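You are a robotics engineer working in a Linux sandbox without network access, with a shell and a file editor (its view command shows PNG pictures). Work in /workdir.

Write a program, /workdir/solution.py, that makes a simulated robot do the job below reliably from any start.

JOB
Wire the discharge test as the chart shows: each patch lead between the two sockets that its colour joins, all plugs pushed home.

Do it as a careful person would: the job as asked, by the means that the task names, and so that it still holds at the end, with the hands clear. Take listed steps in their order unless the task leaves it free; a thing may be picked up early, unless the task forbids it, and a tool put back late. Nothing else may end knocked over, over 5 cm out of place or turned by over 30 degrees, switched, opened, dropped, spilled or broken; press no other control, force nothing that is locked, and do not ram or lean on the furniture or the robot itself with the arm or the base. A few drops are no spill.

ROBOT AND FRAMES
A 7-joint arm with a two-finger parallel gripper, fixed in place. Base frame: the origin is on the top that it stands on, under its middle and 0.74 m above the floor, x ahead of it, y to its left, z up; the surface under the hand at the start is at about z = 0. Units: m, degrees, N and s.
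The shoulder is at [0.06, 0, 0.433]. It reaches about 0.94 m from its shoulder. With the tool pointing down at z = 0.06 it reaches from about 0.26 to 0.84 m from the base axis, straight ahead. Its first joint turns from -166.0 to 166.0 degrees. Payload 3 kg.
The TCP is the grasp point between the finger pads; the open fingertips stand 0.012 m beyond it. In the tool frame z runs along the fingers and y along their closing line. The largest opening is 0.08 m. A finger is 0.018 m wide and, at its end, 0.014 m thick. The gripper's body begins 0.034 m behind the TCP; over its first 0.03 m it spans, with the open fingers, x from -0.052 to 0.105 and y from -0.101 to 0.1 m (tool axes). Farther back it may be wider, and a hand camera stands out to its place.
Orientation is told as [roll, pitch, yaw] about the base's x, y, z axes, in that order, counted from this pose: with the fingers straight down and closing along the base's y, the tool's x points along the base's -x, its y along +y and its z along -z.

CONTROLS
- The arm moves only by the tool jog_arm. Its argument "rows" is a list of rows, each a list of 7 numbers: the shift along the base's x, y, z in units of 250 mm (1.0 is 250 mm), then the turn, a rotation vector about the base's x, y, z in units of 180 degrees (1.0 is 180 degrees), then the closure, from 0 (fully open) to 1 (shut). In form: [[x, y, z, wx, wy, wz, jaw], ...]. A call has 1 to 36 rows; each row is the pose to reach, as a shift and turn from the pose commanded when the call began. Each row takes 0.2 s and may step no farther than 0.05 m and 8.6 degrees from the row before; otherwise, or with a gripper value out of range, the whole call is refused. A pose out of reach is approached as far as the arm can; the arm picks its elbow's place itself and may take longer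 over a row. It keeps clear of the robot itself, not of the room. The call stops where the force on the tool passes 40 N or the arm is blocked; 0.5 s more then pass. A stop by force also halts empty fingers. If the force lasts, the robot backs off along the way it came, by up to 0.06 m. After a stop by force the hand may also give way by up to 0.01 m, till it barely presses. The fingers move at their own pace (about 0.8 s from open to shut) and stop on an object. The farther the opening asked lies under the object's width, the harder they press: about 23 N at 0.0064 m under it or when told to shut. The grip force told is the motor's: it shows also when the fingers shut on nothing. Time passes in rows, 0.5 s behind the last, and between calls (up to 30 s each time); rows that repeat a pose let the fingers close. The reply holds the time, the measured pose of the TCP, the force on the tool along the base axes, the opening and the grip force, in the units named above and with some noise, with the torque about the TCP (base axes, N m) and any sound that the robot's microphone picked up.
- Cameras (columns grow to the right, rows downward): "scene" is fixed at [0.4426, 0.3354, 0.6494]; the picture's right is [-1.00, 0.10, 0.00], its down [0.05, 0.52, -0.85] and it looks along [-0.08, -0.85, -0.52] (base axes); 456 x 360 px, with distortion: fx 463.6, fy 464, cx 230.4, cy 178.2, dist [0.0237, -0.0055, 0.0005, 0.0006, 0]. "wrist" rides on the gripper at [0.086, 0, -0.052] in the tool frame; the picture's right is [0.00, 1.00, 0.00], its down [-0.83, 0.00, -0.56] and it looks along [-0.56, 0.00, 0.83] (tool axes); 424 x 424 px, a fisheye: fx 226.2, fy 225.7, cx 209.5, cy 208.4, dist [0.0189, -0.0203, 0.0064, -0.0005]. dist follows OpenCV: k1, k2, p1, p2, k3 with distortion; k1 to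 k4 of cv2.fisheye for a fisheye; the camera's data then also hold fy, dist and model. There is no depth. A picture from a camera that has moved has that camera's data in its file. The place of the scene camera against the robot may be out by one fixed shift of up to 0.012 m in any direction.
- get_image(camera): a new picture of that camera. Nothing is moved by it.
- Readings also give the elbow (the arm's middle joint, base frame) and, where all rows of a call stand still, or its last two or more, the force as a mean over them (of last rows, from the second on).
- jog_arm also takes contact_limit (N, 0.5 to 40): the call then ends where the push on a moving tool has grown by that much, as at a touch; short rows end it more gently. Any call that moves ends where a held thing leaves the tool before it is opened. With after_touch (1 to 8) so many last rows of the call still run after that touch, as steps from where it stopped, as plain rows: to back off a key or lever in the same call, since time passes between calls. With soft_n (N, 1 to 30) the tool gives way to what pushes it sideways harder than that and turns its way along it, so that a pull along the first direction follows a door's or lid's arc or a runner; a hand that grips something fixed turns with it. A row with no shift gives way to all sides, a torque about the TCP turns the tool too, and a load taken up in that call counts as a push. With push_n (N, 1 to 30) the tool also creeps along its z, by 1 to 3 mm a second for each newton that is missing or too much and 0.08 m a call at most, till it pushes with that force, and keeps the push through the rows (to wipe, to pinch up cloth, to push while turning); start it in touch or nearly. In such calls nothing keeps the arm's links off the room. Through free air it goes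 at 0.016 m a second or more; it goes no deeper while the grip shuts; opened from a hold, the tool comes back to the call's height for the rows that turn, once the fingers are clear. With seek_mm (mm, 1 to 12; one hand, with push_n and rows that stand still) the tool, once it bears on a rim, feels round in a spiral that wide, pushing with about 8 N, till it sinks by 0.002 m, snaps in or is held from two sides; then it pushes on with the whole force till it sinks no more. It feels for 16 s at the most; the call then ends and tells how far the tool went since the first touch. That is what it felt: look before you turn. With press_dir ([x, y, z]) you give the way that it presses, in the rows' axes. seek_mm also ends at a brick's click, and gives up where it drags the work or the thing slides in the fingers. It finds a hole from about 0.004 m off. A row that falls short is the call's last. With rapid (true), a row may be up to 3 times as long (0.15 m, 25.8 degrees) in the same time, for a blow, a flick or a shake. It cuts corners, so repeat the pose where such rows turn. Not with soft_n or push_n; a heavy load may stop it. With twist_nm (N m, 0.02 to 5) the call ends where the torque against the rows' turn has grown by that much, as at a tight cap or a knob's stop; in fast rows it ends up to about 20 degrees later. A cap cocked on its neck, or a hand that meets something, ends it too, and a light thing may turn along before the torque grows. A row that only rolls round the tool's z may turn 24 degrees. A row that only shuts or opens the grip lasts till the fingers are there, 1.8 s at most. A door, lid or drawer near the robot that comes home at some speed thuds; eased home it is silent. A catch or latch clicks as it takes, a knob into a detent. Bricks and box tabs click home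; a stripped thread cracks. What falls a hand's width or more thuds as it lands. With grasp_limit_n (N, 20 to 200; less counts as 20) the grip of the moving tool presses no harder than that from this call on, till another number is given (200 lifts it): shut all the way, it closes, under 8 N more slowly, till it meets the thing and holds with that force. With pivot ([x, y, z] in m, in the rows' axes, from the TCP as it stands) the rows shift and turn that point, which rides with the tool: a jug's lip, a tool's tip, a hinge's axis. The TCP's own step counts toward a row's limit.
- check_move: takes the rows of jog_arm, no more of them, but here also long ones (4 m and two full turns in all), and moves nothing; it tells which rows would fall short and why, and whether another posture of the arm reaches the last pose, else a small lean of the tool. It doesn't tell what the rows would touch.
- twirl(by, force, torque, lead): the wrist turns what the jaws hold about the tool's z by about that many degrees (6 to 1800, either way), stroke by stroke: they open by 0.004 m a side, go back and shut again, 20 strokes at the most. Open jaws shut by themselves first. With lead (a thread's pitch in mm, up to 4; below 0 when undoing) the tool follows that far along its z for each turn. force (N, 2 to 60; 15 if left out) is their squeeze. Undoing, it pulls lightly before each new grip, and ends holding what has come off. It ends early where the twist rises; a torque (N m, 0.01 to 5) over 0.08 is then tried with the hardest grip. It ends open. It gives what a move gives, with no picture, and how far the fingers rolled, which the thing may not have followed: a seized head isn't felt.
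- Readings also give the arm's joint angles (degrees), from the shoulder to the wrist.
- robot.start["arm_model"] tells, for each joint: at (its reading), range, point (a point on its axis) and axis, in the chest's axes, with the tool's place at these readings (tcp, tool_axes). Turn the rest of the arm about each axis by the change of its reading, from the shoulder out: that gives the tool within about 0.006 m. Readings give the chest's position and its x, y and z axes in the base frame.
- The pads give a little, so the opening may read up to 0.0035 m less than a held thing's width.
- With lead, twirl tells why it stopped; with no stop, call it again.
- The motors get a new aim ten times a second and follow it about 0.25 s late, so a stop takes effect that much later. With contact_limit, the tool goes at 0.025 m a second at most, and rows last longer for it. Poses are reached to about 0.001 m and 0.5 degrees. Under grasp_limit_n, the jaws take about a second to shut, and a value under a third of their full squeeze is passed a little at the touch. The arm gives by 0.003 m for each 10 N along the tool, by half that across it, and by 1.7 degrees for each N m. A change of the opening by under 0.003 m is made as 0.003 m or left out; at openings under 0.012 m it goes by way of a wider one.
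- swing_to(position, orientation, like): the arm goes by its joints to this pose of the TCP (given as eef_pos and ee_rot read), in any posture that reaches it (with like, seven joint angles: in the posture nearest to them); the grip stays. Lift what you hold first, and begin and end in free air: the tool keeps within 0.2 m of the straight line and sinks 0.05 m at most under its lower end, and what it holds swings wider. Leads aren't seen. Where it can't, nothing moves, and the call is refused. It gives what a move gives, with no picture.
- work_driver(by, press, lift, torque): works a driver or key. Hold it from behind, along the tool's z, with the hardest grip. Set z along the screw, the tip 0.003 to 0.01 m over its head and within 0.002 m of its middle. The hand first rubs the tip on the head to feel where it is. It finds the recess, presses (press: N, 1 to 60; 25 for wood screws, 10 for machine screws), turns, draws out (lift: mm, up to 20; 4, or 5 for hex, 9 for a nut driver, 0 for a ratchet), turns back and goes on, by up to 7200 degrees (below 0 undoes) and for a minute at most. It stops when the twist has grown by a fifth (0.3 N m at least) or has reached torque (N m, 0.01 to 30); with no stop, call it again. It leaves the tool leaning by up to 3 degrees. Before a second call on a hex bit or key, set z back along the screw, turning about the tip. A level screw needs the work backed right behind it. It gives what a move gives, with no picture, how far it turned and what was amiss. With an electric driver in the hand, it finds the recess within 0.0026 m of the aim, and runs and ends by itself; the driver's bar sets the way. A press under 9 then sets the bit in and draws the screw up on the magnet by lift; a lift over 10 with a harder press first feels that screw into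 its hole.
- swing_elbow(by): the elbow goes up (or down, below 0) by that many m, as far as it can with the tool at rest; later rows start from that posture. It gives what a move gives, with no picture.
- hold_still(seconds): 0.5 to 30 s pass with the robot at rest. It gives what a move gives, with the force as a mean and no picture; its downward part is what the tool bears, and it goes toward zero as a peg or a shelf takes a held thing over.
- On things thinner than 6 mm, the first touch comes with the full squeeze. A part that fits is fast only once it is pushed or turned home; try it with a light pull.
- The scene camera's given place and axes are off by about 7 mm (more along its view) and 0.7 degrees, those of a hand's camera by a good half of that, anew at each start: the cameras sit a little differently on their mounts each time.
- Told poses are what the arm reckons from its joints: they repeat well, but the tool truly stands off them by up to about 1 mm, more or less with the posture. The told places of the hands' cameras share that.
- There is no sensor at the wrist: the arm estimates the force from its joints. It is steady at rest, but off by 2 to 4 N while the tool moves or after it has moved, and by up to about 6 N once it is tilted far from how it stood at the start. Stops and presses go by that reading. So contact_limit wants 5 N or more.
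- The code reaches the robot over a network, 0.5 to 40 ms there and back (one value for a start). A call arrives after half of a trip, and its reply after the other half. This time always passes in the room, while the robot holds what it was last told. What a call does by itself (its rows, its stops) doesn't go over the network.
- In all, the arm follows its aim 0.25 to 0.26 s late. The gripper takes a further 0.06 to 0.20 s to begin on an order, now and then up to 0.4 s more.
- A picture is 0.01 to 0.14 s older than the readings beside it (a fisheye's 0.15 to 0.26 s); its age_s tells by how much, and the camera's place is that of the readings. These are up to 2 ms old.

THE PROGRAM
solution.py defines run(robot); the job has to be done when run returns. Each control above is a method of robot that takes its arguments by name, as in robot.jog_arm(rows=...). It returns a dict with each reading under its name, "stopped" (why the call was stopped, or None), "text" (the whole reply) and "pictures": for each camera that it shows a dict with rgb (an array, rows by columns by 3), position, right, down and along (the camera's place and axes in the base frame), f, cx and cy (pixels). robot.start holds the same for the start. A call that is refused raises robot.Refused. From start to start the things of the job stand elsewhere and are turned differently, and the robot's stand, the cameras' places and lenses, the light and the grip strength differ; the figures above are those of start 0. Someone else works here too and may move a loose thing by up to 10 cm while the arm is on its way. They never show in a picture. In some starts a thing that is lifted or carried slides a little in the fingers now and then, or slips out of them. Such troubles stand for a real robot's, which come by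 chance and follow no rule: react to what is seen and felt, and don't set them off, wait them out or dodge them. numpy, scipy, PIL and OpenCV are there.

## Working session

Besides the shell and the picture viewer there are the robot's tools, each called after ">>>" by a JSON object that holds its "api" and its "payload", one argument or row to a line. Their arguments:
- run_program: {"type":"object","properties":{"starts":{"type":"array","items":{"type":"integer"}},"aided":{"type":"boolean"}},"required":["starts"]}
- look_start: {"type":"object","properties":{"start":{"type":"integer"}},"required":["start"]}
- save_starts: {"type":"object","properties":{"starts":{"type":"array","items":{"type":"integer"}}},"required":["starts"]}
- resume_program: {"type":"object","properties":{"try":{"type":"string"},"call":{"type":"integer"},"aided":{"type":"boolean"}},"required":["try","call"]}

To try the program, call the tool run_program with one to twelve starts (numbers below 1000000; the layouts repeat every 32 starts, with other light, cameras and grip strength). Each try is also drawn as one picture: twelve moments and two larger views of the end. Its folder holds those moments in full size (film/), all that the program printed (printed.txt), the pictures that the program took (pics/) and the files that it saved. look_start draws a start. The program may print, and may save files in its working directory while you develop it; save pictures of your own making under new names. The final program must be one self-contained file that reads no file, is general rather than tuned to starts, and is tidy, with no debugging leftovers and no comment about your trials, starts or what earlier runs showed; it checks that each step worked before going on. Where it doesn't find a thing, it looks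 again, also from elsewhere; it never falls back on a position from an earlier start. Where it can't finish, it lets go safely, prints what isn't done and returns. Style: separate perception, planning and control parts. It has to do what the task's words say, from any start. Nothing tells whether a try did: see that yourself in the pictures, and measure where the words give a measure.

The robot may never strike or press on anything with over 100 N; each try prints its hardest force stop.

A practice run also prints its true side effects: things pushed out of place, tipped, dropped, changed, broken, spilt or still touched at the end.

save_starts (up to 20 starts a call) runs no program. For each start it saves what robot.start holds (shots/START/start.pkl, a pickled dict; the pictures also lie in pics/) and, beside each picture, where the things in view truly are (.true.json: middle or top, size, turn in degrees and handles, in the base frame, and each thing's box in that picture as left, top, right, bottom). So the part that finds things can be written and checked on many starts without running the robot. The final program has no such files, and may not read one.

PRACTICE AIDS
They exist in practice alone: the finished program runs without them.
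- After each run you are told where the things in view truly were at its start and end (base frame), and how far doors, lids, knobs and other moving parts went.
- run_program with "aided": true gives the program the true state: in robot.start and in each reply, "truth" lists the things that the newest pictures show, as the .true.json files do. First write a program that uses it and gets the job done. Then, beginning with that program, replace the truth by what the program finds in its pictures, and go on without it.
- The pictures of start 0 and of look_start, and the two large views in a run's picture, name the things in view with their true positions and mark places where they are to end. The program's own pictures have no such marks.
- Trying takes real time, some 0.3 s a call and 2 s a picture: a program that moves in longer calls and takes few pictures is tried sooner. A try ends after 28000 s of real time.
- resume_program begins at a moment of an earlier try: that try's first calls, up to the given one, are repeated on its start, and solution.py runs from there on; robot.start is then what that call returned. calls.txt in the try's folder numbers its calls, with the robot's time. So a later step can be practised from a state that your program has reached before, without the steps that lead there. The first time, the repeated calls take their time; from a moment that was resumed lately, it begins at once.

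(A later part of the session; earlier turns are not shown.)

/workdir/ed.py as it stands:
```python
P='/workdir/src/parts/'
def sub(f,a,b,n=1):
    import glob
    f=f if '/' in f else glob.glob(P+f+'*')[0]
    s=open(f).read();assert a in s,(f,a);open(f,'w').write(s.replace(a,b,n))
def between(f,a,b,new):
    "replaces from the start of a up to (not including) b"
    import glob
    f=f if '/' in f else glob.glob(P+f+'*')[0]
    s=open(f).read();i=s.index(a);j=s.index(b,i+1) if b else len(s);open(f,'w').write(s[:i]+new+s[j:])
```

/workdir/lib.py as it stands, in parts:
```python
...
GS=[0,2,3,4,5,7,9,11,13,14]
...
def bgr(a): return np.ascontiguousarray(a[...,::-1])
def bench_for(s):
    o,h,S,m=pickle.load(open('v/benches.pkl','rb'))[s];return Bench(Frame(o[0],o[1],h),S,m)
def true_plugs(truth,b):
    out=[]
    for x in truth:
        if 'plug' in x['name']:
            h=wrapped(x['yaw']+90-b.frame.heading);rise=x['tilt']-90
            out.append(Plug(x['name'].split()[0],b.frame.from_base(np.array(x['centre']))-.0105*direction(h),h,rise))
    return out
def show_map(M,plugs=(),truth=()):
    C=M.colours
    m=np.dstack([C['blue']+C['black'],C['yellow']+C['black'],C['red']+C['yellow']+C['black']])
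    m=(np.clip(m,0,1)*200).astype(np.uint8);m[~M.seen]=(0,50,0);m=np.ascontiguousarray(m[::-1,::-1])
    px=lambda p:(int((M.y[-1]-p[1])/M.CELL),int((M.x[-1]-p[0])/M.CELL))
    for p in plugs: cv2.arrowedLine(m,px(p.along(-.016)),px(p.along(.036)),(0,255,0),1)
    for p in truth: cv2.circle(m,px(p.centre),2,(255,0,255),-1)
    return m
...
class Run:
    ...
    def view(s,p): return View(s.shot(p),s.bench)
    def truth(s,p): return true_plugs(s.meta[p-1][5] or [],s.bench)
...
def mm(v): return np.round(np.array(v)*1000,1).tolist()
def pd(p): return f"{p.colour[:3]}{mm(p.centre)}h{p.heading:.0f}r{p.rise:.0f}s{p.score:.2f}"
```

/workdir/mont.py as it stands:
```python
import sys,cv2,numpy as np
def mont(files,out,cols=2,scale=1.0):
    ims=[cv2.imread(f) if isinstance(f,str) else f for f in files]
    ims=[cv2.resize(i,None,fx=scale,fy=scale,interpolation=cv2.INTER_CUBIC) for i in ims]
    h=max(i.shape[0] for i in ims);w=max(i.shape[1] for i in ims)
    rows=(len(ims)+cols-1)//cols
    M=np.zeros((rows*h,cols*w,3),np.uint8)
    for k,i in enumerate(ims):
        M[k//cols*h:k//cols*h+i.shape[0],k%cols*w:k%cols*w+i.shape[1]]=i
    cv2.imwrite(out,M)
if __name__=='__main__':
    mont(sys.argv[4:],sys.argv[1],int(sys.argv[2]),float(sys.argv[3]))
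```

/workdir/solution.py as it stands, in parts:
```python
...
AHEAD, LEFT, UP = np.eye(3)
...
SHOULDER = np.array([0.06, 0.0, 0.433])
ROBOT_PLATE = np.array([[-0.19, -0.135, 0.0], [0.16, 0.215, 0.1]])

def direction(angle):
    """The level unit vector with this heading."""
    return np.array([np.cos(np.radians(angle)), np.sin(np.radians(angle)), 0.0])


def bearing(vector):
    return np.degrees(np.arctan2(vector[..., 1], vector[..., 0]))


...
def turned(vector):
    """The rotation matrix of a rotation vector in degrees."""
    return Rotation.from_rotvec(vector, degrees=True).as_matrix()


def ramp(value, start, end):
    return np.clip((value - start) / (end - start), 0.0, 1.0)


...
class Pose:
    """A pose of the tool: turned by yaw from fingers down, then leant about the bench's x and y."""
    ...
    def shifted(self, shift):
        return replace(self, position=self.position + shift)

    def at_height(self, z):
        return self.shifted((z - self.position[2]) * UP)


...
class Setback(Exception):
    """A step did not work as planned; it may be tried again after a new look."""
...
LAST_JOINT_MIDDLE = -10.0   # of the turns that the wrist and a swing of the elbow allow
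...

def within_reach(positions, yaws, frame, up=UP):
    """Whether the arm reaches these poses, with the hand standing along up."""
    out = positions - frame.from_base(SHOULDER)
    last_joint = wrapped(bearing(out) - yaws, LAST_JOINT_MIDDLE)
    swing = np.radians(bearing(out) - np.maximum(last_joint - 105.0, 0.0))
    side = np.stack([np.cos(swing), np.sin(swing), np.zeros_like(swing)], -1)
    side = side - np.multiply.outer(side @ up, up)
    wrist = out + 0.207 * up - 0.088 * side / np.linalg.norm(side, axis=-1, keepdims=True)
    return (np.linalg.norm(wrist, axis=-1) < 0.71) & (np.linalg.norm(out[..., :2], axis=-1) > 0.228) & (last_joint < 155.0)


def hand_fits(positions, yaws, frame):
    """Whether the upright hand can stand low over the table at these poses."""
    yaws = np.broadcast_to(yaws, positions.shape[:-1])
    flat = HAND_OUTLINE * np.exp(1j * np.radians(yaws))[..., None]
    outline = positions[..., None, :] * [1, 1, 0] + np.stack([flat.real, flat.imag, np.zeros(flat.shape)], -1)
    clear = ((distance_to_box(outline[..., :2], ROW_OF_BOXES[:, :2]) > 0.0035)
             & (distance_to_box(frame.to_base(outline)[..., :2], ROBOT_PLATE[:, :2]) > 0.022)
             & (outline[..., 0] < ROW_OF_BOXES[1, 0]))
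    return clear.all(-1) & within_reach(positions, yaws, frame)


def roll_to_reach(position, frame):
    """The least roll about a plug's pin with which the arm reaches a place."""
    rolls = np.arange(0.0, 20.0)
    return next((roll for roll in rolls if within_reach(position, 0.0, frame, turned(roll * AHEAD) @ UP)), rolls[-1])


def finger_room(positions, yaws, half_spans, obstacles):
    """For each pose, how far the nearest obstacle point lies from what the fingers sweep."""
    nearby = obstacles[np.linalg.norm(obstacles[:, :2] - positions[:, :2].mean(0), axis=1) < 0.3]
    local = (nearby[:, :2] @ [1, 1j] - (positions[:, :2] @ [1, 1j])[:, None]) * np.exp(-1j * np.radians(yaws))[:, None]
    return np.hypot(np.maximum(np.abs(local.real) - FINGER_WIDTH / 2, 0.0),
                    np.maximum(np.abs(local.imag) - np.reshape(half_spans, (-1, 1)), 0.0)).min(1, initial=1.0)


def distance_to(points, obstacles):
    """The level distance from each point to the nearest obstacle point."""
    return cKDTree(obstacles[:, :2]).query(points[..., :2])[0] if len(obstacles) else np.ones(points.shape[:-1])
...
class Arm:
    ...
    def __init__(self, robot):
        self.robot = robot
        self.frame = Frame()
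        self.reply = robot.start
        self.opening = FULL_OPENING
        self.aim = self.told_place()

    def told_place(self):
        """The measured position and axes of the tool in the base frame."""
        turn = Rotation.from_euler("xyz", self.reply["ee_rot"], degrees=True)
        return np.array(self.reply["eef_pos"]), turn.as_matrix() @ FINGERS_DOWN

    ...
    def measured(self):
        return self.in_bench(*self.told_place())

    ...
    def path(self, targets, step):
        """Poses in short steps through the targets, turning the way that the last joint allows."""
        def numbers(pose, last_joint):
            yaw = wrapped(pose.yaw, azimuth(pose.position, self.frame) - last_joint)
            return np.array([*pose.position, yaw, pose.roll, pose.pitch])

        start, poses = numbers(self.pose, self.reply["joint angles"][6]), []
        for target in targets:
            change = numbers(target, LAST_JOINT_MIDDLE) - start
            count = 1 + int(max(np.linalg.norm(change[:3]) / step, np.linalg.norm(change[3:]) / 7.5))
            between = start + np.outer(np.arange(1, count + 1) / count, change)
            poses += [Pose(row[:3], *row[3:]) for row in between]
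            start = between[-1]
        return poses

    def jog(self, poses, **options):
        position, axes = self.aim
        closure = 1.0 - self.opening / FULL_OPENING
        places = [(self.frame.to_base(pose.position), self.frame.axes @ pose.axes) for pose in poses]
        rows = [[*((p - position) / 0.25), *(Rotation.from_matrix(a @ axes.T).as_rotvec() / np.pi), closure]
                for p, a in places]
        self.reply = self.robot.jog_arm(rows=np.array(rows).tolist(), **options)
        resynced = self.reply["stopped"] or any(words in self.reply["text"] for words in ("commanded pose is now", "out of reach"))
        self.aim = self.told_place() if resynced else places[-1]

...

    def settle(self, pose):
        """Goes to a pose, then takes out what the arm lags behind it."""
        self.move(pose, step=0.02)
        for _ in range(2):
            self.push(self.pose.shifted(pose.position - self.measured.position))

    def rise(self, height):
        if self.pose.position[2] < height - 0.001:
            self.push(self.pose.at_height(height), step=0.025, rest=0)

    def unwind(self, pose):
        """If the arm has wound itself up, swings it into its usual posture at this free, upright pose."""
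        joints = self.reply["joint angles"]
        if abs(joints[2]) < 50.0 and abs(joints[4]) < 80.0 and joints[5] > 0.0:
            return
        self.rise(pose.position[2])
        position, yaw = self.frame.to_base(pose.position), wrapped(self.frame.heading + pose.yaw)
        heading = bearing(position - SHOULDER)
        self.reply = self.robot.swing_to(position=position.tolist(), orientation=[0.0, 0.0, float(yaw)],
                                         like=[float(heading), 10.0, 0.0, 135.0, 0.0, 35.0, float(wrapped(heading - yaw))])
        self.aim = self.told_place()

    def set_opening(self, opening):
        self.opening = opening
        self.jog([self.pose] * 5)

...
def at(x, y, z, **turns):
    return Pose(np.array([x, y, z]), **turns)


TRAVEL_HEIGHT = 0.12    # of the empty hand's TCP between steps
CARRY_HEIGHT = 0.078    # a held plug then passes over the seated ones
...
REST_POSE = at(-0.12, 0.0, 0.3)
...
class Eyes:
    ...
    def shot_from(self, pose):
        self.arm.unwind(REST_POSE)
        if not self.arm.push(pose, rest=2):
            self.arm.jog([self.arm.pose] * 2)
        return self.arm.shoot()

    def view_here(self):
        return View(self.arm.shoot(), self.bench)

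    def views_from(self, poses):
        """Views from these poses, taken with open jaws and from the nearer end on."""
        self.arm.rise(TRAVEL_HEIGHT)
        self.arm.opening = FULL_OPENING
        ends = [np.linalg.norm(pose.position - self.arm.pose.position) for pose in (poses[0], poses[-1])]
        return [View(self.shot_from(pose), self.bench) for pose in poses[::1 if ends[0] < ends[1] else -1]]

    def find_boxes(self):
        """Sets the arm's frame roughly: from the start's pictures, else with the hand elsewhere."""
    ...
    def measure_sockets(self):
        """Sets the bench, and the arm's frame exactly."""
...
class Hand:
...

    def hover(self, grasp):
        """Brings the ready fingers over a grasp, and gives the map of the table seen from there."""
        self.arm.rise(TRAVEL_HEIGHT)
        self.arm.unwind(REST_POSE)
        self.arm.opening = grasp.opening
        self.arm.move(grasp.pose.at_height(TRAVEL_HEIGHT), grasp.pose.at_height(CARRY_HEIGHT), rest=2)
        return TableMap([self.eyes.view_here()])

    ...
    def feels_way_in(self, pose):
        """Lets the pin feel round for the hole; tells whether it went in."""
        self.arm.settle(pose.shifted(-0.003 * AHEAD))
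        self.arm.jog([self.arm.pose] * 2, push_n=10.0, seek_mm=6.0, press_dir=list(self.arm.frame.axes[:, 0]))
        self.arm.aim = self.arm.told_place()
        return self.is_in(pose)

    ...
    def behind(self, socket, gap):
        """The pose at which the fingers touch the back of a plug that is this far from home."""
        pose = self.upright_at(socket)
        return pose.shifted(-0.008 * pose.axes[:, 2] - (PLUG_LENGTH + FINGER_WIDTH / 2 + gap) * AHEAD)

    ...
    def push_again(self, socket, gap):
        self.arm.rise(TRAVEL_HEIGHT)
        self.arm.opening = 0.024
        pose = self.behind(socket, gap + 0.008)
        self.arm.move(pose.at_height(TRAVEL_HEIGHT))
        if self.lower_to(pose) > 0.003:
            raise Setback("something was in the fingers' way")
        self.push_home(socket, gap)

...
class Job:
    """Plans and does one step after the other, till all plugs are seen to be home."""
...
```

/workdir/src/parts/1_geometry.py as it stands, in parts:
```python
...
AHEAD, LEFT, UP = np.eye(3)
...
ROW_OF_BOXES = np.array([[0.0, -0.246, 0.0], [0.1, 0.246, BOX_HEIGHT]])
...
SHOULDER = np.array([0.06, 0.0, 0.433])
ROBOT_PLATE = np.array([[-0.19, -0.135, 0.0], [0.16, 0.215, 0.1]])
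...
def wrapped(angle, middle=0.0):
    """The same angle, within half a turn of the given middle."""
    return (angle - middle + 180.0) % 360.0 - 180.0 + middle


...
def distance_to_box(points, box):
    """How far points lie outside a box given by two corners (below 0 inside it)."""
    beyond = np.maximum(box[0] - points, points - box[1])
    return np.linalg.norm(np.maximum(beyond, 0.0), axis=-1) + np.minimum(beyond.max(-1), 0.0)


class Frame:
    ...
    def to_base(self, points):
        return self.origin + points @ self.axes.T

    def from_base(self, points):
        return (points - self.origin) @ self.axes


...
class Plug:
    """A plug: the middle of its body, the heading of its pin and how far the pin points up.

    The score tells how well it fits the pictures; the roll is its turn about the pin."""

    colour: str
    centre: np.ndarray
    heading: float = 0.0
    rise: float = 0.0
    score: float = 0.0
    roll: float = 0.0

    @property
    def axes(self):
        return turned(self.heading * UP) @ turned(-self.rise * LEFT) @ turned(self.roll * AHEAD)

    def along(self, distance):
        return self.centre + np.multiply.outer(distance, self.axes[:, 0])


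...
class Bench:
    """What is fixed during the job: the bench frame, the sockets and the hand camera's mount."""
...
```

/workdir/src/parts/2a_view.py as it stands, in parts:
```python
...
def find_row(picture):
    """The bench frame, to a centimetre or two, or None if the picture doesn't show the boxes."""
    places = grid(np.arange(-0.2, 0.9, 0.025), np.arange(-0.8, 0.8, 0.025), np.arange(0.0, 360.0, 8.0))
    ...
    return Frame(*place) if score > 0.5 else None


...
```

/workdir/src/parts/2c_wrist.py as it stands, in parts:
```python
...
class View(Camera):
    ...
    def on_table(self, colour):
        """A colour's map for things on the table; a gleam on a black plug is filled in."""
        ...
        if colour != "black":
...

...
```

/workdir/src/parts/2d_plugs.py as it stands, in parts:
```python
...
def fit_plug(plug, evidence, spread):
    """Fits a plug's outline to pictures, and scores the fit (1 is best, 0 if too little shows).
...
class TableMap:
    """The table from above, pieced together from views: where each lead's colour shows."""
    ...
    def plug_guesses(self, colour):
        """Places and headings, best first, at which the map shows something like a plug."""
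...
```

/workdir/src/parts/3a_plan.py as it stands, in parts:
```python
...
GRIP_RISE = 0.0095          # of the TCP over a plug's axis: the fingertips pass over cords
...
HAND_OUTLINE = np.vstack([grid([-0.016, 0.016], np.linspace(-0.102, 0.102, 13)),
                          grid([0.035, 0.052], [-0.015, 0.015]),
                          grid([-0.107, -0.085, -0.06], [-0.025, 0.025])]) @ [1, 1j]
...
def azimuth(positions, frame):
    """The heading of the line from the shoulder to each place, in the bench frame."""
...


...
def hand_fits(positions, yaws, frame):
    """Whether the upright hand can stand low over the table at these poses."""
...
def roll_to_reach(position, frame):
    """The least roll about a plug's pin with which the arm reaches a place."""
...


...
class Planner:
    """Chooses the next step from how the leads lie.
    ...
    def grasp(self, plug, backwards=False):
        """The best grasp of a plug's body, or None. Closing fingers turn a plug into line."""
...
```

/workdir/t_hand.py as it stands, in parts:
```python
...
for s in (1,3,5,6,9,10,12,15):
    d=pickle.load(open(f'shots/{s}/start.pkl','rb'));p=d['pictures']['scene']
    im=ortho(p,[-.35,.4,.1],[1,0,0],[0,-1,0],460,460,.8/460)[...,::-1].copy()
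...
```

```bash
cd /workdir; grep -v "survey\|snap" runs/016_start7/log.txt | cut -c1-170; grep BAD runs/016_start7/log.txt | sed 's/.*BAD//'
```

```text
[25 t32 p12] wiring {'red': [1, 2], 'yellow': [3, 4], 'blue': [5, 6], 'black': [0, 7]}
[31 t39 p15] STEP blu[-89, 8, 8]h5 s0.98 grasp [-91, 8] y5 o25 c0.0 -> [-137, -94] y0 cost 2.1 J [47, 41, 1]
[40 t54 p16]    ! ['stopped in row 7: the force on the tool changed by as much as was aske'] [-137, -94, 18] [-2. -1.  4.] 0.0122
[48 t65 p19] STEP blu[-98, 58, 8]h28 s0.97 grasp [-99, 57] y28 o25 c0.0 -> [-192, -31] y0 cost 1.0 J [5, 33, -7]
[65 t92 p23] STEP yel[-98, 147, 9]h9 s0.98 grasp [-100, 146] y9 o25 c0.0 -> [-112, 31] y0 cost 4.4 J [11, 38, 3]
[82 t118 p27] STEP yel[-105, 202, 8]h41 s0.97 grasp [-107, 200] y41 o25 c0.0 -> [-112, 94] y0 cost 3.1 J [15, 38, 12]
[99 t144 p31] STEP bla[-91, 270, 5]h-2 s0.94 grasp [-93, 270] y-2 o25 c0.0 -> socket 0 cost 1.0 J [15, 38, 20]
[108 t160 p33]   held [ 1.7 -0.9 -9.8] r12.0 h0.3 s0.94 guess [  1.7   0.  -10.1] true [-1.   0.5 -9.6] 12 0
[108 t160 p33] PRINT Setback: the plug lies badly in the fingers
[111 t164 p33]    ! ['stopped in row 6: the force on the tool changed by as much as was aske'] [-86, 250, 22] [-1. -3.  4.] 0.0122
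[119 t175 p36] STEP bla[-84, 246, 9]h-2 s0.95 grasp [-86, 246] y-2 o25 c0.0 -> socket 0 cost 1.0 J [12, 36, 35]
[128 t190 p38]   held [ 2.6 -0.8 -9.1] r0.0 h0.3 s0.95 guess [ 2.6  0.  -9.7] true [-1.3  0.1 -9.3] 0 0
[134 t200 p38]   slide True [14.  -0.  -0.4] [-4.  1. -1.] roll0 pitch0
[157 t227 p41] STEP yel[-110, 30, 9]h-9 s0.98 grasp [-112, 30] y-9 o25 c0.0 -> socket 4 cost 2.1 J [10, 33, 34]
[166 t242 p43]   held [ 2.1 -1.1 -8.9] r0.0 h-0.8 s0.96 guess [ 2.1  0.  -9.6] true [-0.8 -0.4 -9.3] 0 0
[172 t251 p43]   slide True [13.9 -0.2  0. ] [-5. -2. -1.] roll0 pitch0
[193 t276 p46] STEP yel[-104, 87, 8]h49 s0.97 grasp [-105, 85] y49 o25 c0.2 -> socket 3 cost 1.2 J [12, 29, 4]
[202 t292 p48]   held [ 1.4 -0.5 -8.2] r0.0 h1.3 s0.97 guess [ 1.4  0.  -9.3] true [-0.9  0.4 -9.7] 0 0
[208 t301 p48]   slide True [13.8  0.4  0.3] [-6.  1.  3.] roll0 pitch0
[229 t327 p51] STEP red[-61, -138, 8]h-6 s1.00 grasp [-63, -138] y-6 o25 c0.0 -> [-137, -156] y0 cost 4.4 J [10, 30, 12]
[241 t348 p52]    SWING [ 10. -26. -15. 166. -11.  39.  95.]
[247 t356 p55] STEP red[-77, -201, 7]h9 s0.99 grasp [-79, -201] y9 o25 c0.0 -> [-217, -219] y0 cost 3.0 J [15, 40, -16]
[256 t372 p56]    ! ['stopped in row 7: the force on the tool changed by as much as was aske'] [-216, -219, 18] [-4. -1.  3.] 0.0122
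[259 t378 p56]    ! ["ed as far as the arm can: row 7 (row 7: the arm would meet the robot's body; short by 0.021 m and 0.0 degrees)"] [-216, -219, 256] [-2. -1.  1.] 0.0
[259 t382 p56]    SWING [ 144.   51. -113.  173.   62.   54.   63.]
[265 t393 p59] STEP bla[-111, -241, 7]h-3 s0.99 grasp [-113, -241] y-3 o25 c0.0 -> socket 7 cost 1.0 J [113, 63, -31]
[274 t408 p61]   held [ 2.1 -0.9 -9.4] r0.0 h-0.4 s0.99 guess [ 2.1  0.  -9.6] true [ -0.1   0.4 -10. ] 0 0
[280 t418 p61]   slide True [14.7 -0.3 -0.2] [-8.  2. -0.] roll0 pitch0
[295 t440 p61]    SWING [ 108.   58. -119.  169.   56.   64.   29.]
[301 t451 p64] STEP red[-139, -151, 8]h-17 s1.00 grasp [-141, -150] y-17 o25 c0.0 -> [-192, -156] y0 cost 1.4 J [119, 56, -33]
[318 t477 p68] STEP blu[-139, -94, 8]h17 s0.97 grasp [-141, -95] y17 o25 c0.0 -> [-87, -156] y0 cost 3.7 J [20, 49, -17]
[335 t504 p72] STEP blu[-184, -30, 8]h25 s0.93 grasp [-186, -31] y25 o25 c0.0 -> socket 5 cost 2.1 J [21, 47, -17]
[344 t518 p74]   held [ 1.7 -0.9 -8.3] r0.0 h-0.1 s0.90 guess [ 1.7  0.  -9.3] true [-0.3 -0.  -8.9] 1 0
[350 t527 p74]   slide True [13.1  0.1 -0.3] [-6. -0. -2.] roll0 pitch0
[371 t553 p77] STEP red[-170, -132, 8]h20 s0.96 grasp [-172, -132] y20 o25 c0.2 -> [-192, -62] y0 cost 8.5 J [24, 50, -1]
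[380 t567 p78]    ! ['stopped in row 7: the force on the tool changed by as much as was aske'] [-192, -64, 18] [ 0. -4.  7.] 0.0122
[388 t579 p81] STEP blu[-195, -143, 7]h-94 s0.97 grasp [-195, -141] y86 o25 c0.2 -> [-190, -125] y180 cost 3.5 J [34, 56, -13]
[406 t612 p85] STEP blu[-177, -136, 8]h-29 s0.97 grasp [-179, -135] y-29 o25 c0.0 -> socket 6 cost 1.0 J [13, 43, -14]
[415 t626 p87]   held [ 2.  -0.9 -7.6] r0.0 h-0.9 s0.91 guess [ 2.  0. -8.] true [-3.1  0.2 -7.4] -3 0
[421 t636 p87]   slide True [13.4 -0.1 -0.1] [-8.  1.  2.] roll0 pitch0
[442 t661 p90] STEP red[-145, -206, 8]h-20 s0.99 grasp [-147, -206] y-20 o25 c0.2 -> [-192, -94] y0 cost 6.6 J [14, 48, -14]
[451 t678 p91]    ! ['stopped in row 7: the force on the tool changed by as much as was aske'] [-192, -93, 16] [-1. -2.  2.] 0.0122
[459 t689 p94] STEP red[-205, -36, 8]h7 s0.97 grasp [-207, -36] y7 o25 c0.0 -> [-192, 62] y0 cost 5.3 J [27, 48, -28]
[476 t714 p98] STEP red[-188, -85, 8]h-34 s0.99 grasp [-190, -84] y-34 o25 c0.0 -> [-192, 0] y0 cost 4.2 J [24, 45, 5]
[493 t740 p102] STEP red[-191, 60, 9]h6 s0.99 grasp [-193, 60] y6 o25 c0.0 -> [-162, 156] y0 cost 3.2 J [17, 51, -3]
[510 t765 p106] STEP red[-186, 8, 8]h-41 s0.98 grasp [-187, 10] y-41 o25 c0.0 -> socket 2 cost 2.1 J [15, 38, 15]
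[519 t780 p108]   held [ 2.1 -0.8 -9.2] r0.0 h-0.6 s0.97 guess [ 2.1  0.  -8.9] true [-2.1  0.2 -9. ] 0 0
[525 t789 p108]   slide True [14.4  0.1 -0.5] [-5.  1.  1.] roll0 pitch0
[547 t815 p111] STEP red[-143, 171, 8]h58 s0.99 grasp [-144, 169] y58 o25 c0.2 -> socket 1 cost 1.2 J [18, 44, 12]
[556 t830 p113]   held [ 1.8 -1.  -8.1] r0.0 h1.2 s0.98 guess [ 1.8  0.  -9. ] true [-1.1  0.  -8.2] 4 1
[562 t840 p113]   slide True [11.2 -0.2 -1.6] [-10.   0.  -1.] roll0 pitch0
[588 t869 p117] gaps {0: 0.3, 1: -0.3, 2: 0.0, 3: -0.5, 4: -0.1, 5: 0.1, 6: -0.4, 7: 0.5}
[589 t874 p117] PRINT All leads are wired as the chart shows.
[589 t874 p117] truth red[-19, 158, 36]h0 red[-18, 93, 36]h0 yel[-18, 33, 36]h0 yel[-18, -32, 36]h0 blu[-18, -91, 36]h0 blu[-18, -157, 36]h1 bla[-19, -217, 36]h0 bla[-19,
```

```bash
cd /workdir; python3 - <<'E'
exec(open('lib.py').read())
R0=Run('016_start0');V=[R0.view(p) for p in (22,23,24)]
M=TableMap(V);G=M.plug_guesses('black')
print([pd(g) for g in G]);print([pd(fit_plug(g,M.evidence['black'],(0.006, 0.006, 0.002, 15.0, 2.5))) for g in G]);print([pd(q) for q in R0.truth(24) if q.colour=='black'])
mont([bgr(v.rgb) for v in V]+[cv2.resize(show_map(M,G),None,fx=.66,fy=.66),cv2.cvtColor((V[0].on_table('black')*200+V[0].table*50).astype(np.uint8),8),cv2.cvtColor((V[2].on_table('black')*200+V[2].table*50).astype(np.uint8),8)],'v/a.png',3,1)
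for n,p,y in (('016_start0',(-.145,-.218,.045),0),('016_start5',(-.145,-.218,.045),0),('016_start7',(-.145,-.218,.045),0),('016_start7',(-.216,-.219,.016),0),('016_start13',(-.252,-.234,.016),-57)):
    f=Run(n).bench.frame;p=np.array(p);print(n,hand_fits(p,y,f),np.round(f.to_base(p),3),round(np.linalg.norm((f.to_base(p)-SHOULDER)[:2]),3),round(azimuth(p,f)-y))
d=pickle.load(open('shots/0/start.pkl','rb'));print([(j['range']) for j in d['arm_model']['joints']] if 'joints' in d['arm_model'] else d['arm_model'])
E
```

```text
['bla[-24.0, -210.0, 6.5]h-36r0s0.00', 'bla[75.0, -297.0, 6.5]h144r0s0.00', 'bla[99.0, -318.0, 6.5]h-36r0s0.00', 'bla[-12.0, -297.0, 6.5]h144r0s0.00']
['bla[-31.8, -206.3, 24.3]h-33r-10s0.71', 'bla[77.0, -298.0, 8.1]h135r-10s0.89', 'bla[95.2, -313.5, 6.1]h-38r4s0.90', 'bla[-12.5, -295.4, 8.6]h150r-1s0.33']
['bla[-36.4, 102.5, 29.0]h118r-83s0.00', 'bla[-15.4, 215.6, 36.0]h-0r0s0.00']
016_start0 False [ 0.194 -0.207  0.045] 0.247 -282
016_start5 False [0.207 0.262 0.045] 0.3 -254
016_start7 True [ 0.331 -0.01   0.045] 0.271 -272
016_start7 True [0.33  0.061 0.016] 0.277 -257
016_start13 True [0.268 0.097 0.016] 0.229 -188
{'at': [-74.31, -19.04, -0.47, 150.55, -0.2, 48.42, -74.76], 'range': [[-164.0, 164.0], [-99.0, 99.0], [-164.0, 164.0], [6.0, 174.0], [-164.0, 164.0], [-33.0, 179.0], [-209.0, 119.0]], 'point': [[0.06, 0.0, 0.0], [0.06, 0.0, 0.0], [0.0321, 0.0992, 0.2988], [0.0526, 0.024, 0.3257], [0.1431, -0.3061, 0.1329], [0.1431, -0.3061, 0.1329], [0.1664, -0.391, 0.026]], 'axis': [[0.0, 0.0, 1.0], [0.9627, 0.2705, 0.0], [-0.0882, 0.314, 0.9453], [0.9648, 0.263, 0.0027], [0.1987, -0.7219, -0.6629], [0.9642, 0.2653, 0.0], [0.0003, -0.001, -1.0]], 'slides': [False, False, False, False, False, False, False], 'tcp': [0.1665, -0.3911, -0.074], 'tool_axes':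 [[-1.0, -0.0025, -0.0003], [-0.0025, 1.0, -0.001], [0.0003, -0.001, -1.0]]}
```

View /workdir/v/a.png

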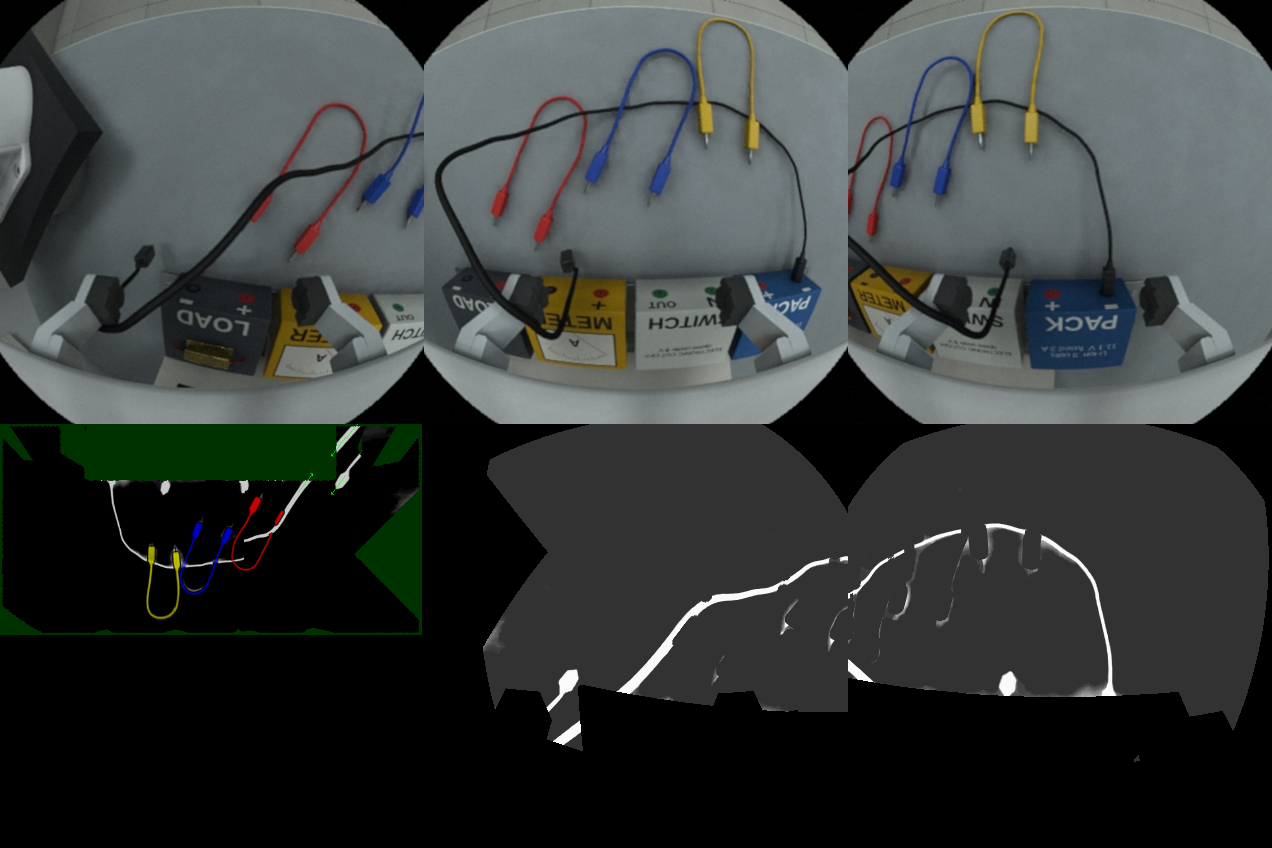

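```bash
cd /workdir; cat > t_near.py <<'E'
exec(open('lib.py').read())
import json
for s in range(16):
    d=pickle.load(open(f'shots/{s}/start.pkl','rb'))
    T=json.load(open(glob.glob(f'shots/{s}/pics/*scene.true.json')[0]));T=T if isinstance(T,list) else T.get('things',T.get('truth'))
    b=bench_for(s) if s in GS else Bench(find_row(d['pictures']['scene']));f=b.frame
    sh=f.from_base(SHOULDER);line=f"{s:2d}{'*' if s in GS else ' '} shoulder {mm(sh[:2])} hd {wrapped(f.heading):.0f}"
    for q in sorted([q for q in true_plugs(T,b) if q.colour=='black'],key=lambda q:q.centre[1]):
        p=q.centre+GRIP_RISE*UP;flat=HAND_OUTLINE*np.exp(1j*np.radians(q.heading));o=p*[1,1,0]+np.stack([flat.real,flat.imag,0*flat.real],-1)
        line+=f" | {np.round(q.centre[:2]*1000)} h{q.heading:.0f} r{np.linalg.norm((p-sh)[:2]):.3f}"
        if q.centre[1]<0: line+=f" box{distance_to_box(o[:,:2],ROW_OF_BOXES[:,:2]).min()*1000:.0f} plate{distance_to_box(f.to_base(o)[:,:2],ROBOT_PLATE[:,:2]).min()*1000:.0f}"
        g=Planner(b,{},set(),[replace(q,score=1)],TableMap.__new__(TableMap),[]);g.foreign_cords=lambda c:np.zeros((0,2))
        gr=g.grasp(replace(q,score=1));line+=' ok%.1f'%gr.cost if gr else ' NO'
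    print(line)
E
python3 t_near.py
```

```text
 0* shoulder [-196.8, -459.2] hd -135 | [ -48. -236.] h-1 r0.268 box-4 plate38 ok0.3 | [-41. 274.] h-1 r0.749 ok0.0
 1  shoulder [-122.3, -467.9] hd -45 | [  12. -317.] h10 r0.202 box-12 plate-1 NO | [-81. 184.] h10 r0.653 ok0.0
 2* shoulder [-11.7, -556.4] hd -45 | [-185. -321.] h-14 r0.292 box145 plate8 ok0.4 | [-60. 174.] h-15 r0.732 ok0.0
 3* shoulder [-198.0, -459.1] hd -135 | [-112. -288.] h1 r0.191 box66 plate-36 NO | [-122.  222.] h1 r0.685 ok0.0
 4* shoulder [37.3, -508.7] hd -45 | [-149. -225.] h-7 r0.339 box95 plate42 ok0.0 | [-54. 278.] h-7 r0.792 NO
 5* shoulder [-63.4, -506.9] hd -45 | [-186. -215.] h-15 r0.317 box132 plate13 ok0.1 | [-53. 277.] h-15 r0.784 NO
 6  shoulder [1.7, -551.9] hd -46 | [ -50. -244.] h7 r0.312 box0 plate11 ok0.8 | [-115.  262.] h7 r0.823 NO
 7* shoulder [-155.2, -488.7] hd -90 | [-113. -240.] h-2 r0.252 box61 plate46 ok0.0 | [-93. 270.] h-2 r0.761 ok0.0
 8  shoulder [-15.3, -540.3] hd -45 | [ -87. -237.] h10 r0.312 box33 plate-8 ok0.8 | [-173.  266.] h10 r0.822 NO
 9* shoulder [-63.7, -556.4] hd -45 | [-118. -262.] h3 r0.299 box67 plate-11 ok1.4 | [-148.  247.] h3 r0.808 NO
10  shoulder [-73.5, -510.6] hd -44 | [ -73. -331.] h1 r0.179 box59 plate-56 NO | [-85. 179.] h1 r0.689 ok0.0
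11* shoulder [-111.2, -507.1] hd -45 | [ -64. -197.] h-4 r0.313 box11 plate65 ok0.0 | [-40. 312.] h-3 r0.822 NO
12  shoulder [-9.6, -520.8] hd -45 | [ -48. -216.] h2 r0.307 box-4 plate6 ok1.4 | [-66. 294.] h2 r0.816 NO
13* shoulder [-155.6, -440.8] hd -90 | [ -64. -282.] h12 r0.183 box19 plate-38 NO | [-165.  218.] h12 r0.659 ok0.0
14* shoulder [-153.8, -441.1] hd -90 | [-176. -237.] h-11 r0.205 box122 plate1 NO | [-82. 264.] h-11 r0.709 ok0.0
15  shoulder [-32.3, -486.5] hd -46 | [ -35. -226.] h-5 r0.261 box-18 plate-3 NO | [  8. 282.] h-5 r0.770 NO
```

```bash
cd /workdir; python3 - <<'E'
exec(open('lib.py').read())
for s in range(16):
    d=pickle.load(open(f'shots/{s}/start.pkl','rb'))
    b=bench_for(s) if s in GS else Bench(find_row(d['pictures']['scene']));f=b.frame
    line=f"{s}{'*' if s in GS else ''} "
    for x in (-.02,-.04,-.06,-.09,-.145):
        p=np.array([x,-.2175,.045]);o=p*[1,1,0]+np.stack([HAND_OUTLINE.real,HAND_OUTLINE.imag,0*HAND_OUTLINE.real],-1)
        line+=f" {distance_to_box(f.to_base(o)[:,:2],ROBOT_PLATE[:,:2]).min()*1000:.0f}"
    sh=f.from_base(SHOULDER)
    print(line,'r7 %.3f'%np.linalg.norm((np.array([-.04,-.2175,0])-sh)[:2]),'r0 %.3f'%np.linalg.norm((np.array([-.04,.2175,0])-sh)[:2]),'roll0',roll_to_reach(np.array([-.015,.2175,.0455]),f))
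E
```

```text
0*  67 56 49 28 -11 r7 0.288 r0 0.695 roll0 0.0
1  57 43 29 8 -21 r7 0.264 r0 0.690 roll0 0.0
2*  50 36 22 19 35 r7 0.340 r0 0.774 roll0 0.0
3*  68 57 50 29 -10 r7 0.289 r0 0.695 roll0 0.0
4*  -18 -15 -24 -2 36 r7 0.301 r0 0.730 roll0 0.0
5*  45 38 24 2 -14 r7 0.290 r0 0.725 roll0 0.0
6  42 29 15 16 40 r7 0.337 r0 0.770 roll0 0.0
7*  69 69 69 69 69 r7 0.295 r0 0.716 roll0 0.0
8  41 27 13 6 22 r7 0.324 r0 0.758 roll0 0.0
9*  87 73 59 37 21 r7 0.340 r0 0.774 roll0 1.0
10  51 45 32 10 -17 r7 0.295 r0 0.729 roll0 0.0
11*  76 62 49 36 -3 r7 0.298 r0 0.728 roll0 0.0
12  23 9 -5 -4 12 r7 0.305 r0 0.739 roll0 0.0
13*  21 21 21 21 21 r7 0.251 r0 0.668 roll0 0.0
14*  22 22 22 22 22 r7 0.251 r0 0.668 roll0 0.0
15  18 4 -10 -31 -30 r7 0.269 r0 0.704 roll0 0.0
```

```bash
cd /workdir; python3 - <<'E'
from ed import *
between('3a','def within_reach','def finger_room','''def within_reach(positions, yaws, frame, up=UP):
    """Whether the arm reaches these poses, with the hand standing along up."""
    out = positions - frame.from_base(SHOULDER)
    radius = np.linalg.norm(out[..., :2], axis=-1)
    last_joint = wrapped(bearing(out) - yaws, LAST_JOINT_MIDDLE)
    swing = np.radians(bearing(out) - np.maximum(last_joint - 105.0, 0.0))
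    side = np.stack([np.cos(swing), np.sin(swing), np.zeros_like(swing)], -1)
    side = side - np.multiply.outer(side @ up, up)
    wrist = out + WRIST_HEIGHT * up - WRIST_OFFSET * side / np.linalg.norm(side, axis=-1, keepdims=True)
    can_turn = (last_joint > -180.0) & (last_joint < 110.0 + 45.0 * ramp(radius, 0.26, 0.36))
    return (np.linalg.norm(wrist, axis=-1) < WRIST_RANGE[1]) & (radius > 0.228) & can_turn


def off_the_shoulder(pose, frame):
    """The pose, moved away from the robot if the elbow would have to fold too far for it."""
    wrist = pose.position - WRIST_HEIGHT * pose.axes[:, 2] - frame.from_base(SHOULDER)
    least = WRIST_OFFSET + np.sqrt(max(WRIST_RANGE[0] ** 2 - wrist[2] ** 2, 0.0))
    return pose.shifted(max(least - np.linalg.norm(wrist[:2]), 0.0) * direction(bearing(wrist)))


def hand_fits(positions, yaws, frame):
    """Whether the upright hand can stand low over the table at these poses."""
    yaws = np.broadcast_to(yaws, positions.shape[:-1])
    flat = HAND_OUTLINE * np.exp(1j * np.radians(yaws))[..., None]
    outline = positions[..., None, :] * [1, 1, 0] + np.stack([flat.real, flat.imag, np.zeros(flat.shape)], -1)
    clear = ((distance_to_box(outline[..., :2], ROW_OF_BOXES[:, :2]) > 0.0035)
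             & (distance_to_box(frame.to_base(outline)[..., :2], ROBOT_PLATE[:, :2]) > 0.022)
             & (outline[..., 0] < ROW_OF_BOXES[1, 0]))
    return clear.all(-1) & within_reach(positions, yaws, frame)


def roll_to_reach(position, frame):
    """The least roll about a plug's pin with which the arm reaches a place."""
    rolls = np.arange(0.0, 20.0)
    return next((roll for roll in rolls if within_reach(position, 0.0, frame, turned(roll * AHEAD) @ UP)), rolls[-1])


''')
sub('1_','''ROBOT_PLATE =''','''WRIST_HEIGHT, WRIST_OFFSET = 0.207, 0.088   # of the wrist's middle, from the TCP along and across the tool
WRIST_RANGE = (0.23, 0.71)                  # of its distance from the shoulder
ROBOT_PLATE =''')
sub('4a',"            poses += [Pose(row[:3], *row[3:]) for row in between]\n","            poses += [off_the_shoulder(Pose(row[:3], *row[3:]), self.frame) for row in between]\n")
between('4a','        resynced = self','    def settle','''        self.cut_short = bool(self.reply["stopped"]) or "out of reach" in self.reply["text"]
        self.aim = self.told_place() if self.cut_short or "push_n" in options else places[-1]

    def push(self, *targets, step=0.03, rest=1, **options):
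        """Goes through the targets; tells whether it did so without a stop and without falling short."""
        poses = self.path(targets, step)
        poses += poses[-1:] * rest
        for first in range(0, len(poses), self.ROWS_PER_CALL):
            self.jog(poses[first:first + self.ROWS_PER_CALL], **options)
            if self.cut_short:
                return False
        return True

    def move(self, *targets, **options):
        """Goes through free air to the last of the targets, and checks that it got there."""
        for attempt in range(2):
            if self.push(*targets[-attempt:], **options) and np.linalg.norm(self.measured.position - self.pose.position) < 0.0025:
                return
            if self.reply["stopped"]:
                raise Setback("the arm was stopped on its way")
            self.aim = self.told_place()
        raise Setback("the arm didn't reach its aim")

''')
sub('4a',"        self.aim = self.told_place()\n\n    def told_place","        self.aim = self.told_place()\n        self.cut_short = False\n\n    def told_place")
sub('4a','''        if abs(joints[2]) < 50.0 and abs(joints[4]) < 80.0 and joints[5] > 0.0:
            return
        self.rise(pose.position[2])
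''','''        if abs(joints[2]) < 70.0 and abs(joints[4]) < 85.0:
            return
        self.push(replace(self.pose, position=pose.position))
''')
sub('4b',"        self.arm.aim = self.arm.told_place()\n","")
sub('4b',"TRAVEL_HEIGHT = 0.12 ","TRAVEL_HEIGHT = 0.1  ")
sub('4b','''        self.arm.unwind(REST_POSE)
        if not self.arm.push(pose, rest=2):
''','''        self.arm.unwind(REST_POSE)
        upright_first = [replace(pose, pitch=0.0)] if abs(self.arm.pose.pitch) < 5.0 else []
        if not self.arm.push(*upright_first, pose, step=0.04, rest=2):
''')
sub('4b','''        self.arm.rise(TRAVEL_HEIGHT)
        self.arm.unwind(REST_POSE)
        self.arm.opening = grasp.opening
        self.arm.move(grasp.pose.at_height(TRAVEL_HEIGHT), grasp.pose.at_height(CARRY_HEIGHT), rest=2)
        return TableMap([self.eyes.view_here()])
''','''        self.travel_to(grasp.pose.at_height(CARRY_HEIGHT), grasp.opening)
        return TableMap([self.eyes.view_here()])
''')
sub('4b','''    def hover(self, grasp):''','''    def travel_to(self, pose, opening):
        self.arm.rise(TRAVEL_HEIGHT)
        self.arm.unwind(REST_POSE)
        self.arm.opening = opening
        self.arm.move(replace(self.arm.pose, pitch=0.0), pose.at_height(TRAVEL_HEIGHT), pose, step=0.04, rest=2)

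    def hover(self, grasp):''')
sub('4b','''        self.arm.rise(TRAVEL_HEIGHT)
        self.arm.opening = 0.024
        pose = self.behind(socket, gap + 0.008)
        self.arm.move(pose.at_height(TRAVEL_HEIGHT))
''','''        pose = self.behind(socket, gap + 0.008)
        self.travel_to(pose.at_height(CARRY_HEIGHT), 0.024)
''')
E
cat > src/x1.py <<'E'
def run(robot):
    import pickle
    job=Job(robot);job.eyes.find_boxes();job.eyes.measure_sockets();arm=job.arm;b=job.eyes.bench
    pickle.dump((b.frame.origin,b.frame.heading,b.sockets,b.mount),open('bench.pkl','wb'))
    arm.move(at(-.07,-.12,.1));arm.set_opening(.012)
    def check(*targets):
        position,axes=arm.aim;poses=arm.path(targets,.04)
        rows=[[*((arm.frame.to_base(p.position)-position)/.25),*(Rotation.from_matrix(arm.frame.axes@p.axes@axes.T).as_rotvec()/np.pi),.85] for p in poses]
        return robot.check_move(rows=np.array(rows).tolist())
    r=check(at(-.03,-.2175,.045));print(list(r),r['text'][:400]);print('shoulder',b.frame.from_base(SHOULDER).round(3),round(b.frame.heading))
    for x in (-.02,-.04,-.06,-.09,-.145):
        for roll in (0,-5,-10,-15,-20,-25,-30):
            p=Pose(np.array([x,-.2175,.036]),roll=roll);p=p.shifted(-.0095*p.axes[:,2])
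            t=check(p.shifted(.05*LEFT),p)['text']
            if 'short' not in t or 'no row' in t.lower(): break
        print(x,roll,end='; ')
E
cat src/parts/*.py src/x1.py > solution.py
```

```text
(no output)
```

>>> {"api": "run_program", "payload": {
  "starts": [4,12,13,15],
  "aided": true
}}

```text
start 4: the program ran to its end; ended at 32 s after 37 calls; force stops 0; side effects: none; picture: runs/017_start4/film.png
truly, at the start (base frame, m): red patch lead middle [0.127, 0.469, 0.003]; red banana plug middle [0.227, 0.446, 0.007], turned -122.0 degrees; red banana plug middle [0.195, 0.391, 0.007], turned -121.0 degrees; yellow patch lead middle [0.434, 0.645, 0.003]; yellow banana plug middle [0.511, 0.577, 0.007], turned -149.0 degrees; yellow banana plug middle [0.456, 0.544, 0.007], turned -149.0 degrees; blue patch lead middle [0.234, 0.458, 0.003]; blue banana plug middle [0.335, 0.44, 0.007], turned -118.0 degrees; blue banana plug middle [0.305, 0.383, 0.007], turned -118.0 degrees; black patch lead middle [0.255, 0.588, 0.002]; black banana plug middle [0.135, 0.324, 0.007], turned -142.0 degrees; black banana plug middle [0.558, 0.613, 0.007], turned -142.0 degrees
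truly, at the end (base frame, m): red patch lead middle [0.127, 0.469, 0.003]; red banana plug middle [0.227, 0.446, 0.007], turned -122.0 degrees; red banana plug middle [0.195, 0.391, 0.007], turned -121.0 degrees; yellow patch lead middle [0.434, 0.645, 0.003]; yellow banana plug middle [0.511, 0.577, 0.007], turned -149.0 degrees; yellow banana plug middle [0.456, 0.544, 0.007], turned -149.0 degrees; blue patch lead middle [0.234, 0.458, 0.003]; blue banana plug middle [0.335, 0.44, 0.007], turned -118.0 degrees; blue banana plug middle [0.305, 0.383, 0.007], turned -118.0 degrees; black patch lead middle [0.255, 0.588, 0.002]; black banana plug middle [0.135, 0.324, 0.007], turned -142.0 degrees; black banana plug middle [0.558, 0.613, 0.007], turned -142.0 degrees; wiring chart middle [0.519, 0.193, 0.133], turned -139.0 degrees
['stopped', 'text', 'would fall short', 'truth', 'pictures'] would fall short: row 3 (row 3: the arm would meet the robot's body; short by 0.027 m and 0.0 degrees; no clear posture reaches the last pose from here; it does with the tool turned by [-11.0, 11.0, 0.0] degrees about the base axes)
shoulder [ 0.037 -0.509  0.433] 315
-0.02 -5; -0.04 -15; -0.06 -15; -0.09 -5; -0.145 0;

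start 12: the program ran to its end; ended at 32 s after 33 calls; force stops 0; side effects: none; picture: runs/017_start12/film.png
truly, at the start (base frame, m): red patch lead middle [0.247, 0.39, 0.003]; red banana plug middle [0.33, 0.328, 0.007], turned -145.0 degrees; red banana plug middle [0.277, 0.292, 0.007], turned -145.0 degrees; yellow patch lead middle [0.342, 0.59, 0.007]; yellow banana plug middle [0.435, 0.533, 0.007], turned -137.0 degrees; yellow banana plug middle [0.369, 0.493, 0.007], turned -142.0 degrees; blue patch lead middle [0.297, 0.493, 0.005]; blue banana plug middle [0.375, 0.42, 0.007], turned -147.0 degrees; blue banana plug middle [0.315, 0.397, 0.007], turned -149.0 degrees; black patch lead middle [0.315, 0.529, 0.003]; black banana plug middle [0.255, 0.236, 0.007], turned -133.0 degrees; black banana plug middle [0.602, 0.61, 0.007], turned -133.0 degrees
truly, at the end (base frame, m): red patch lead middle [0.247, 0.39, 0.003]; red banana plug middle [0.33, 0.328, 0.007], turned -145.0 degrees; red banana plug middle [0.277, 0.292, 0.007], turned -145.0 degrees; yellow patch lead middle [0.342, 0.59, 0.007]; yellow banana plug middle [0.435, 0.533, 0.007], turned -137.0 degrees; yellow banana plug middle [0.369, 0.493, 0.007], turned -142.0 degrees; blue patch lead middle [0.297, 0.493, 0.005]; blue banana plug middle [0.375, 0.42, 0.007], turned -147.0 degrees; blue banana plug middle [0.315, 0.397, 0.007], turned -149.0 degrees; black patch lead middle [0.315, 0.529, 0.003]; black banana plug middle [0.255, 0.236, 0.007], turned -133.0 degrees; black banana plug middle [0.602, 0.61, 0.007], turned -133.0 degrees; wiring chart middle [0.496, 0.104, 0.133], turned -138.0 degrees
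['stopped', 'text', 'every row is in reach', 'truth', 'pictures'] every row is in reach
shoulder [-0.013 -0.507  0.433] 315
-0.02 0; -0.04 0; -0.06 0; -0.09 -15; -0.145 -5;

start 13: the program ran to its end; ended at 33 s after 29 calls; force stops 0; side effects: none; picture: runs/017_start13/film.png
truly, at the start (base frame, m): red patch lead middle [0.407, 0.065, 0.003]; red banana plug middle [0.419, -0.038, 0.007], turned 168.0 degrees; red banana plug middle [0.356, -0.025, 0.007], turned 168.0 degrees; yellow patch lead middle [0.647, 0.051, 0.003]; yellow banana plug middle [0.632, -0.051, 0.007], turned 154.0 degrees; yellow banana plug middle [0.574, -0.022, 0.007], turned 154.0 degrees; blue patch lead middle [0.459, -0.008, 0.003]; blue banana plug middle [0.486, -0.102, 0.007], turned -175.0 degrees; blue banana plug middle [0.422, -0.107, 0.007], turned -175.0 degrees; black patch lead middle [0.44, 0.101, 0.002]; black banana plug middle [0.221, -0.102, 0.007], turned -168.0 degrees; black banana plug middle [0.721, -0.001, 0.007], turned -168.0 degrees
truly, at the end (base frame, m): red patch lead middle [0.407, 0.065, 0.003]; red banana plug middle [0.419, -0.038, 0.007], turned 168.0 degrees; red banana plug middle [0.356, -0.025, 0.007], turned 168.0 degrees; yellow patch lead middle [0.647, 0.051, 0.003]; yellow banana plug middle [0.632, -0.051, 0.007], turned 154.0 degrees; yellow banana plug middle [0.574, -0.022, 0.007], turned 154.0 degrees; blue patch lead middle [0.459, -0.008, 0.003]; blue banana plug middle [0.486, -0.102, 0.007], turned -175.0 degrees; blue banana plug middle [0.422, -0.107, 0.007], turned -175.0 degrees; black patch lead middle [0.44, 0.101, 0.002]; black banana plug middle [0.221, -0.102, 0.007], turned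 -168.0 degrees; black banana plug middle [0.721, -0.001, 0.007], turned -168.0 degrees; wiring chart middle [0.519, -0.372, 0.133], turned -178.0 degrees
['stopped', 'text', 'every row is in reach', 'truth', 'pictures'] every row is in reach
shoulder [-0.155 -0.441  0.433] 270
-0.02 0; -0.04 0; -0.06 0; -0.09 0; -0.145 0;

start 15: the program ran to its end; ended at 32 s after 38 calls; force stops 0; side effects: none; picture: runs/017_start15/film.png
truly, at the start (base frame, m): red patch lead middle [0.209, 0.442, 0.004]; red banana plug middle [0.306, 0.406, 0.007], turned -129.0 degrees; red banana plug middle [0.266, 0.356, 0.007], turned -130.0 degrees; yellow patch lead middle [0.406, 0.494, 0.005]; yellow banana plug middle [0.497, 0.445, 0.007], turned -136.0 degrees; yellow banana plug middle [0.451, 0.401, 0.007], turned -136.0 degrees; blue patch lead middle [0.261, 0.329, 0.007]; blue banana plug middle [0.356, 0.293, 0.007], turned -128.0 degrees; blue banana plug middle [0.317, 0.243, 0.007], turned -128.0 degrees; black patch lead middle [0.353, 0.455, 0.002]; black banana plug middle [0.253, 0.174, 0.007], turned -141.0 degrees; black banana plug middle [0.649, 0.495, 0.007], turned -141.0 degrees; wiring chart middle [0.595, 0.118, 0.133], turned -132.0 degrees
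truly, at the end (base frame, m): red patch lead middle [0.209, 0.442, 0.004]; red banana plug middle [0.306, 0.406, 0.007], turned -129.0 degrees; red banana plug middle [0.266, 0.356, 0.007], turned -130.0 degrees; yellow patch lead middle [0.406, 0.494, 0.005]; yellow banana plug middle [0.497, 0.445, 0.007], turned -136.0 degrees; yellow banana plug middle [0.451, 0.401, 0.007], turned -136.0 degrees; blue patch lead middle [0.261, 0.329, 0.007]; blue banana plug middle [0.356, 0.293, 0.007], turned -128.0 degrees; blue banana plug middle [0.317, 0.243, 0.007], turned -128.0 degrees; black patch lead middle [0.353, 0.455, 0.002]; black banana plug middle [0.253, 0.174, 0.007], turned -141.0 degrees; black banana plug middle [0.649, 0.495, 0.007], turned -141.0 degrees; wiring chart middle [0.595, 0.118, 0.133], turned -132.0 degrees
['stopped', 'text', 'every row is in reach', 'truth', 'pictures'] every row is in reach
shoulder [-0.063 -0.457  0.433] 315
-0.02 0; -0.04 0; -0.06 0; -0.09 -15; -0.145 -30;
```

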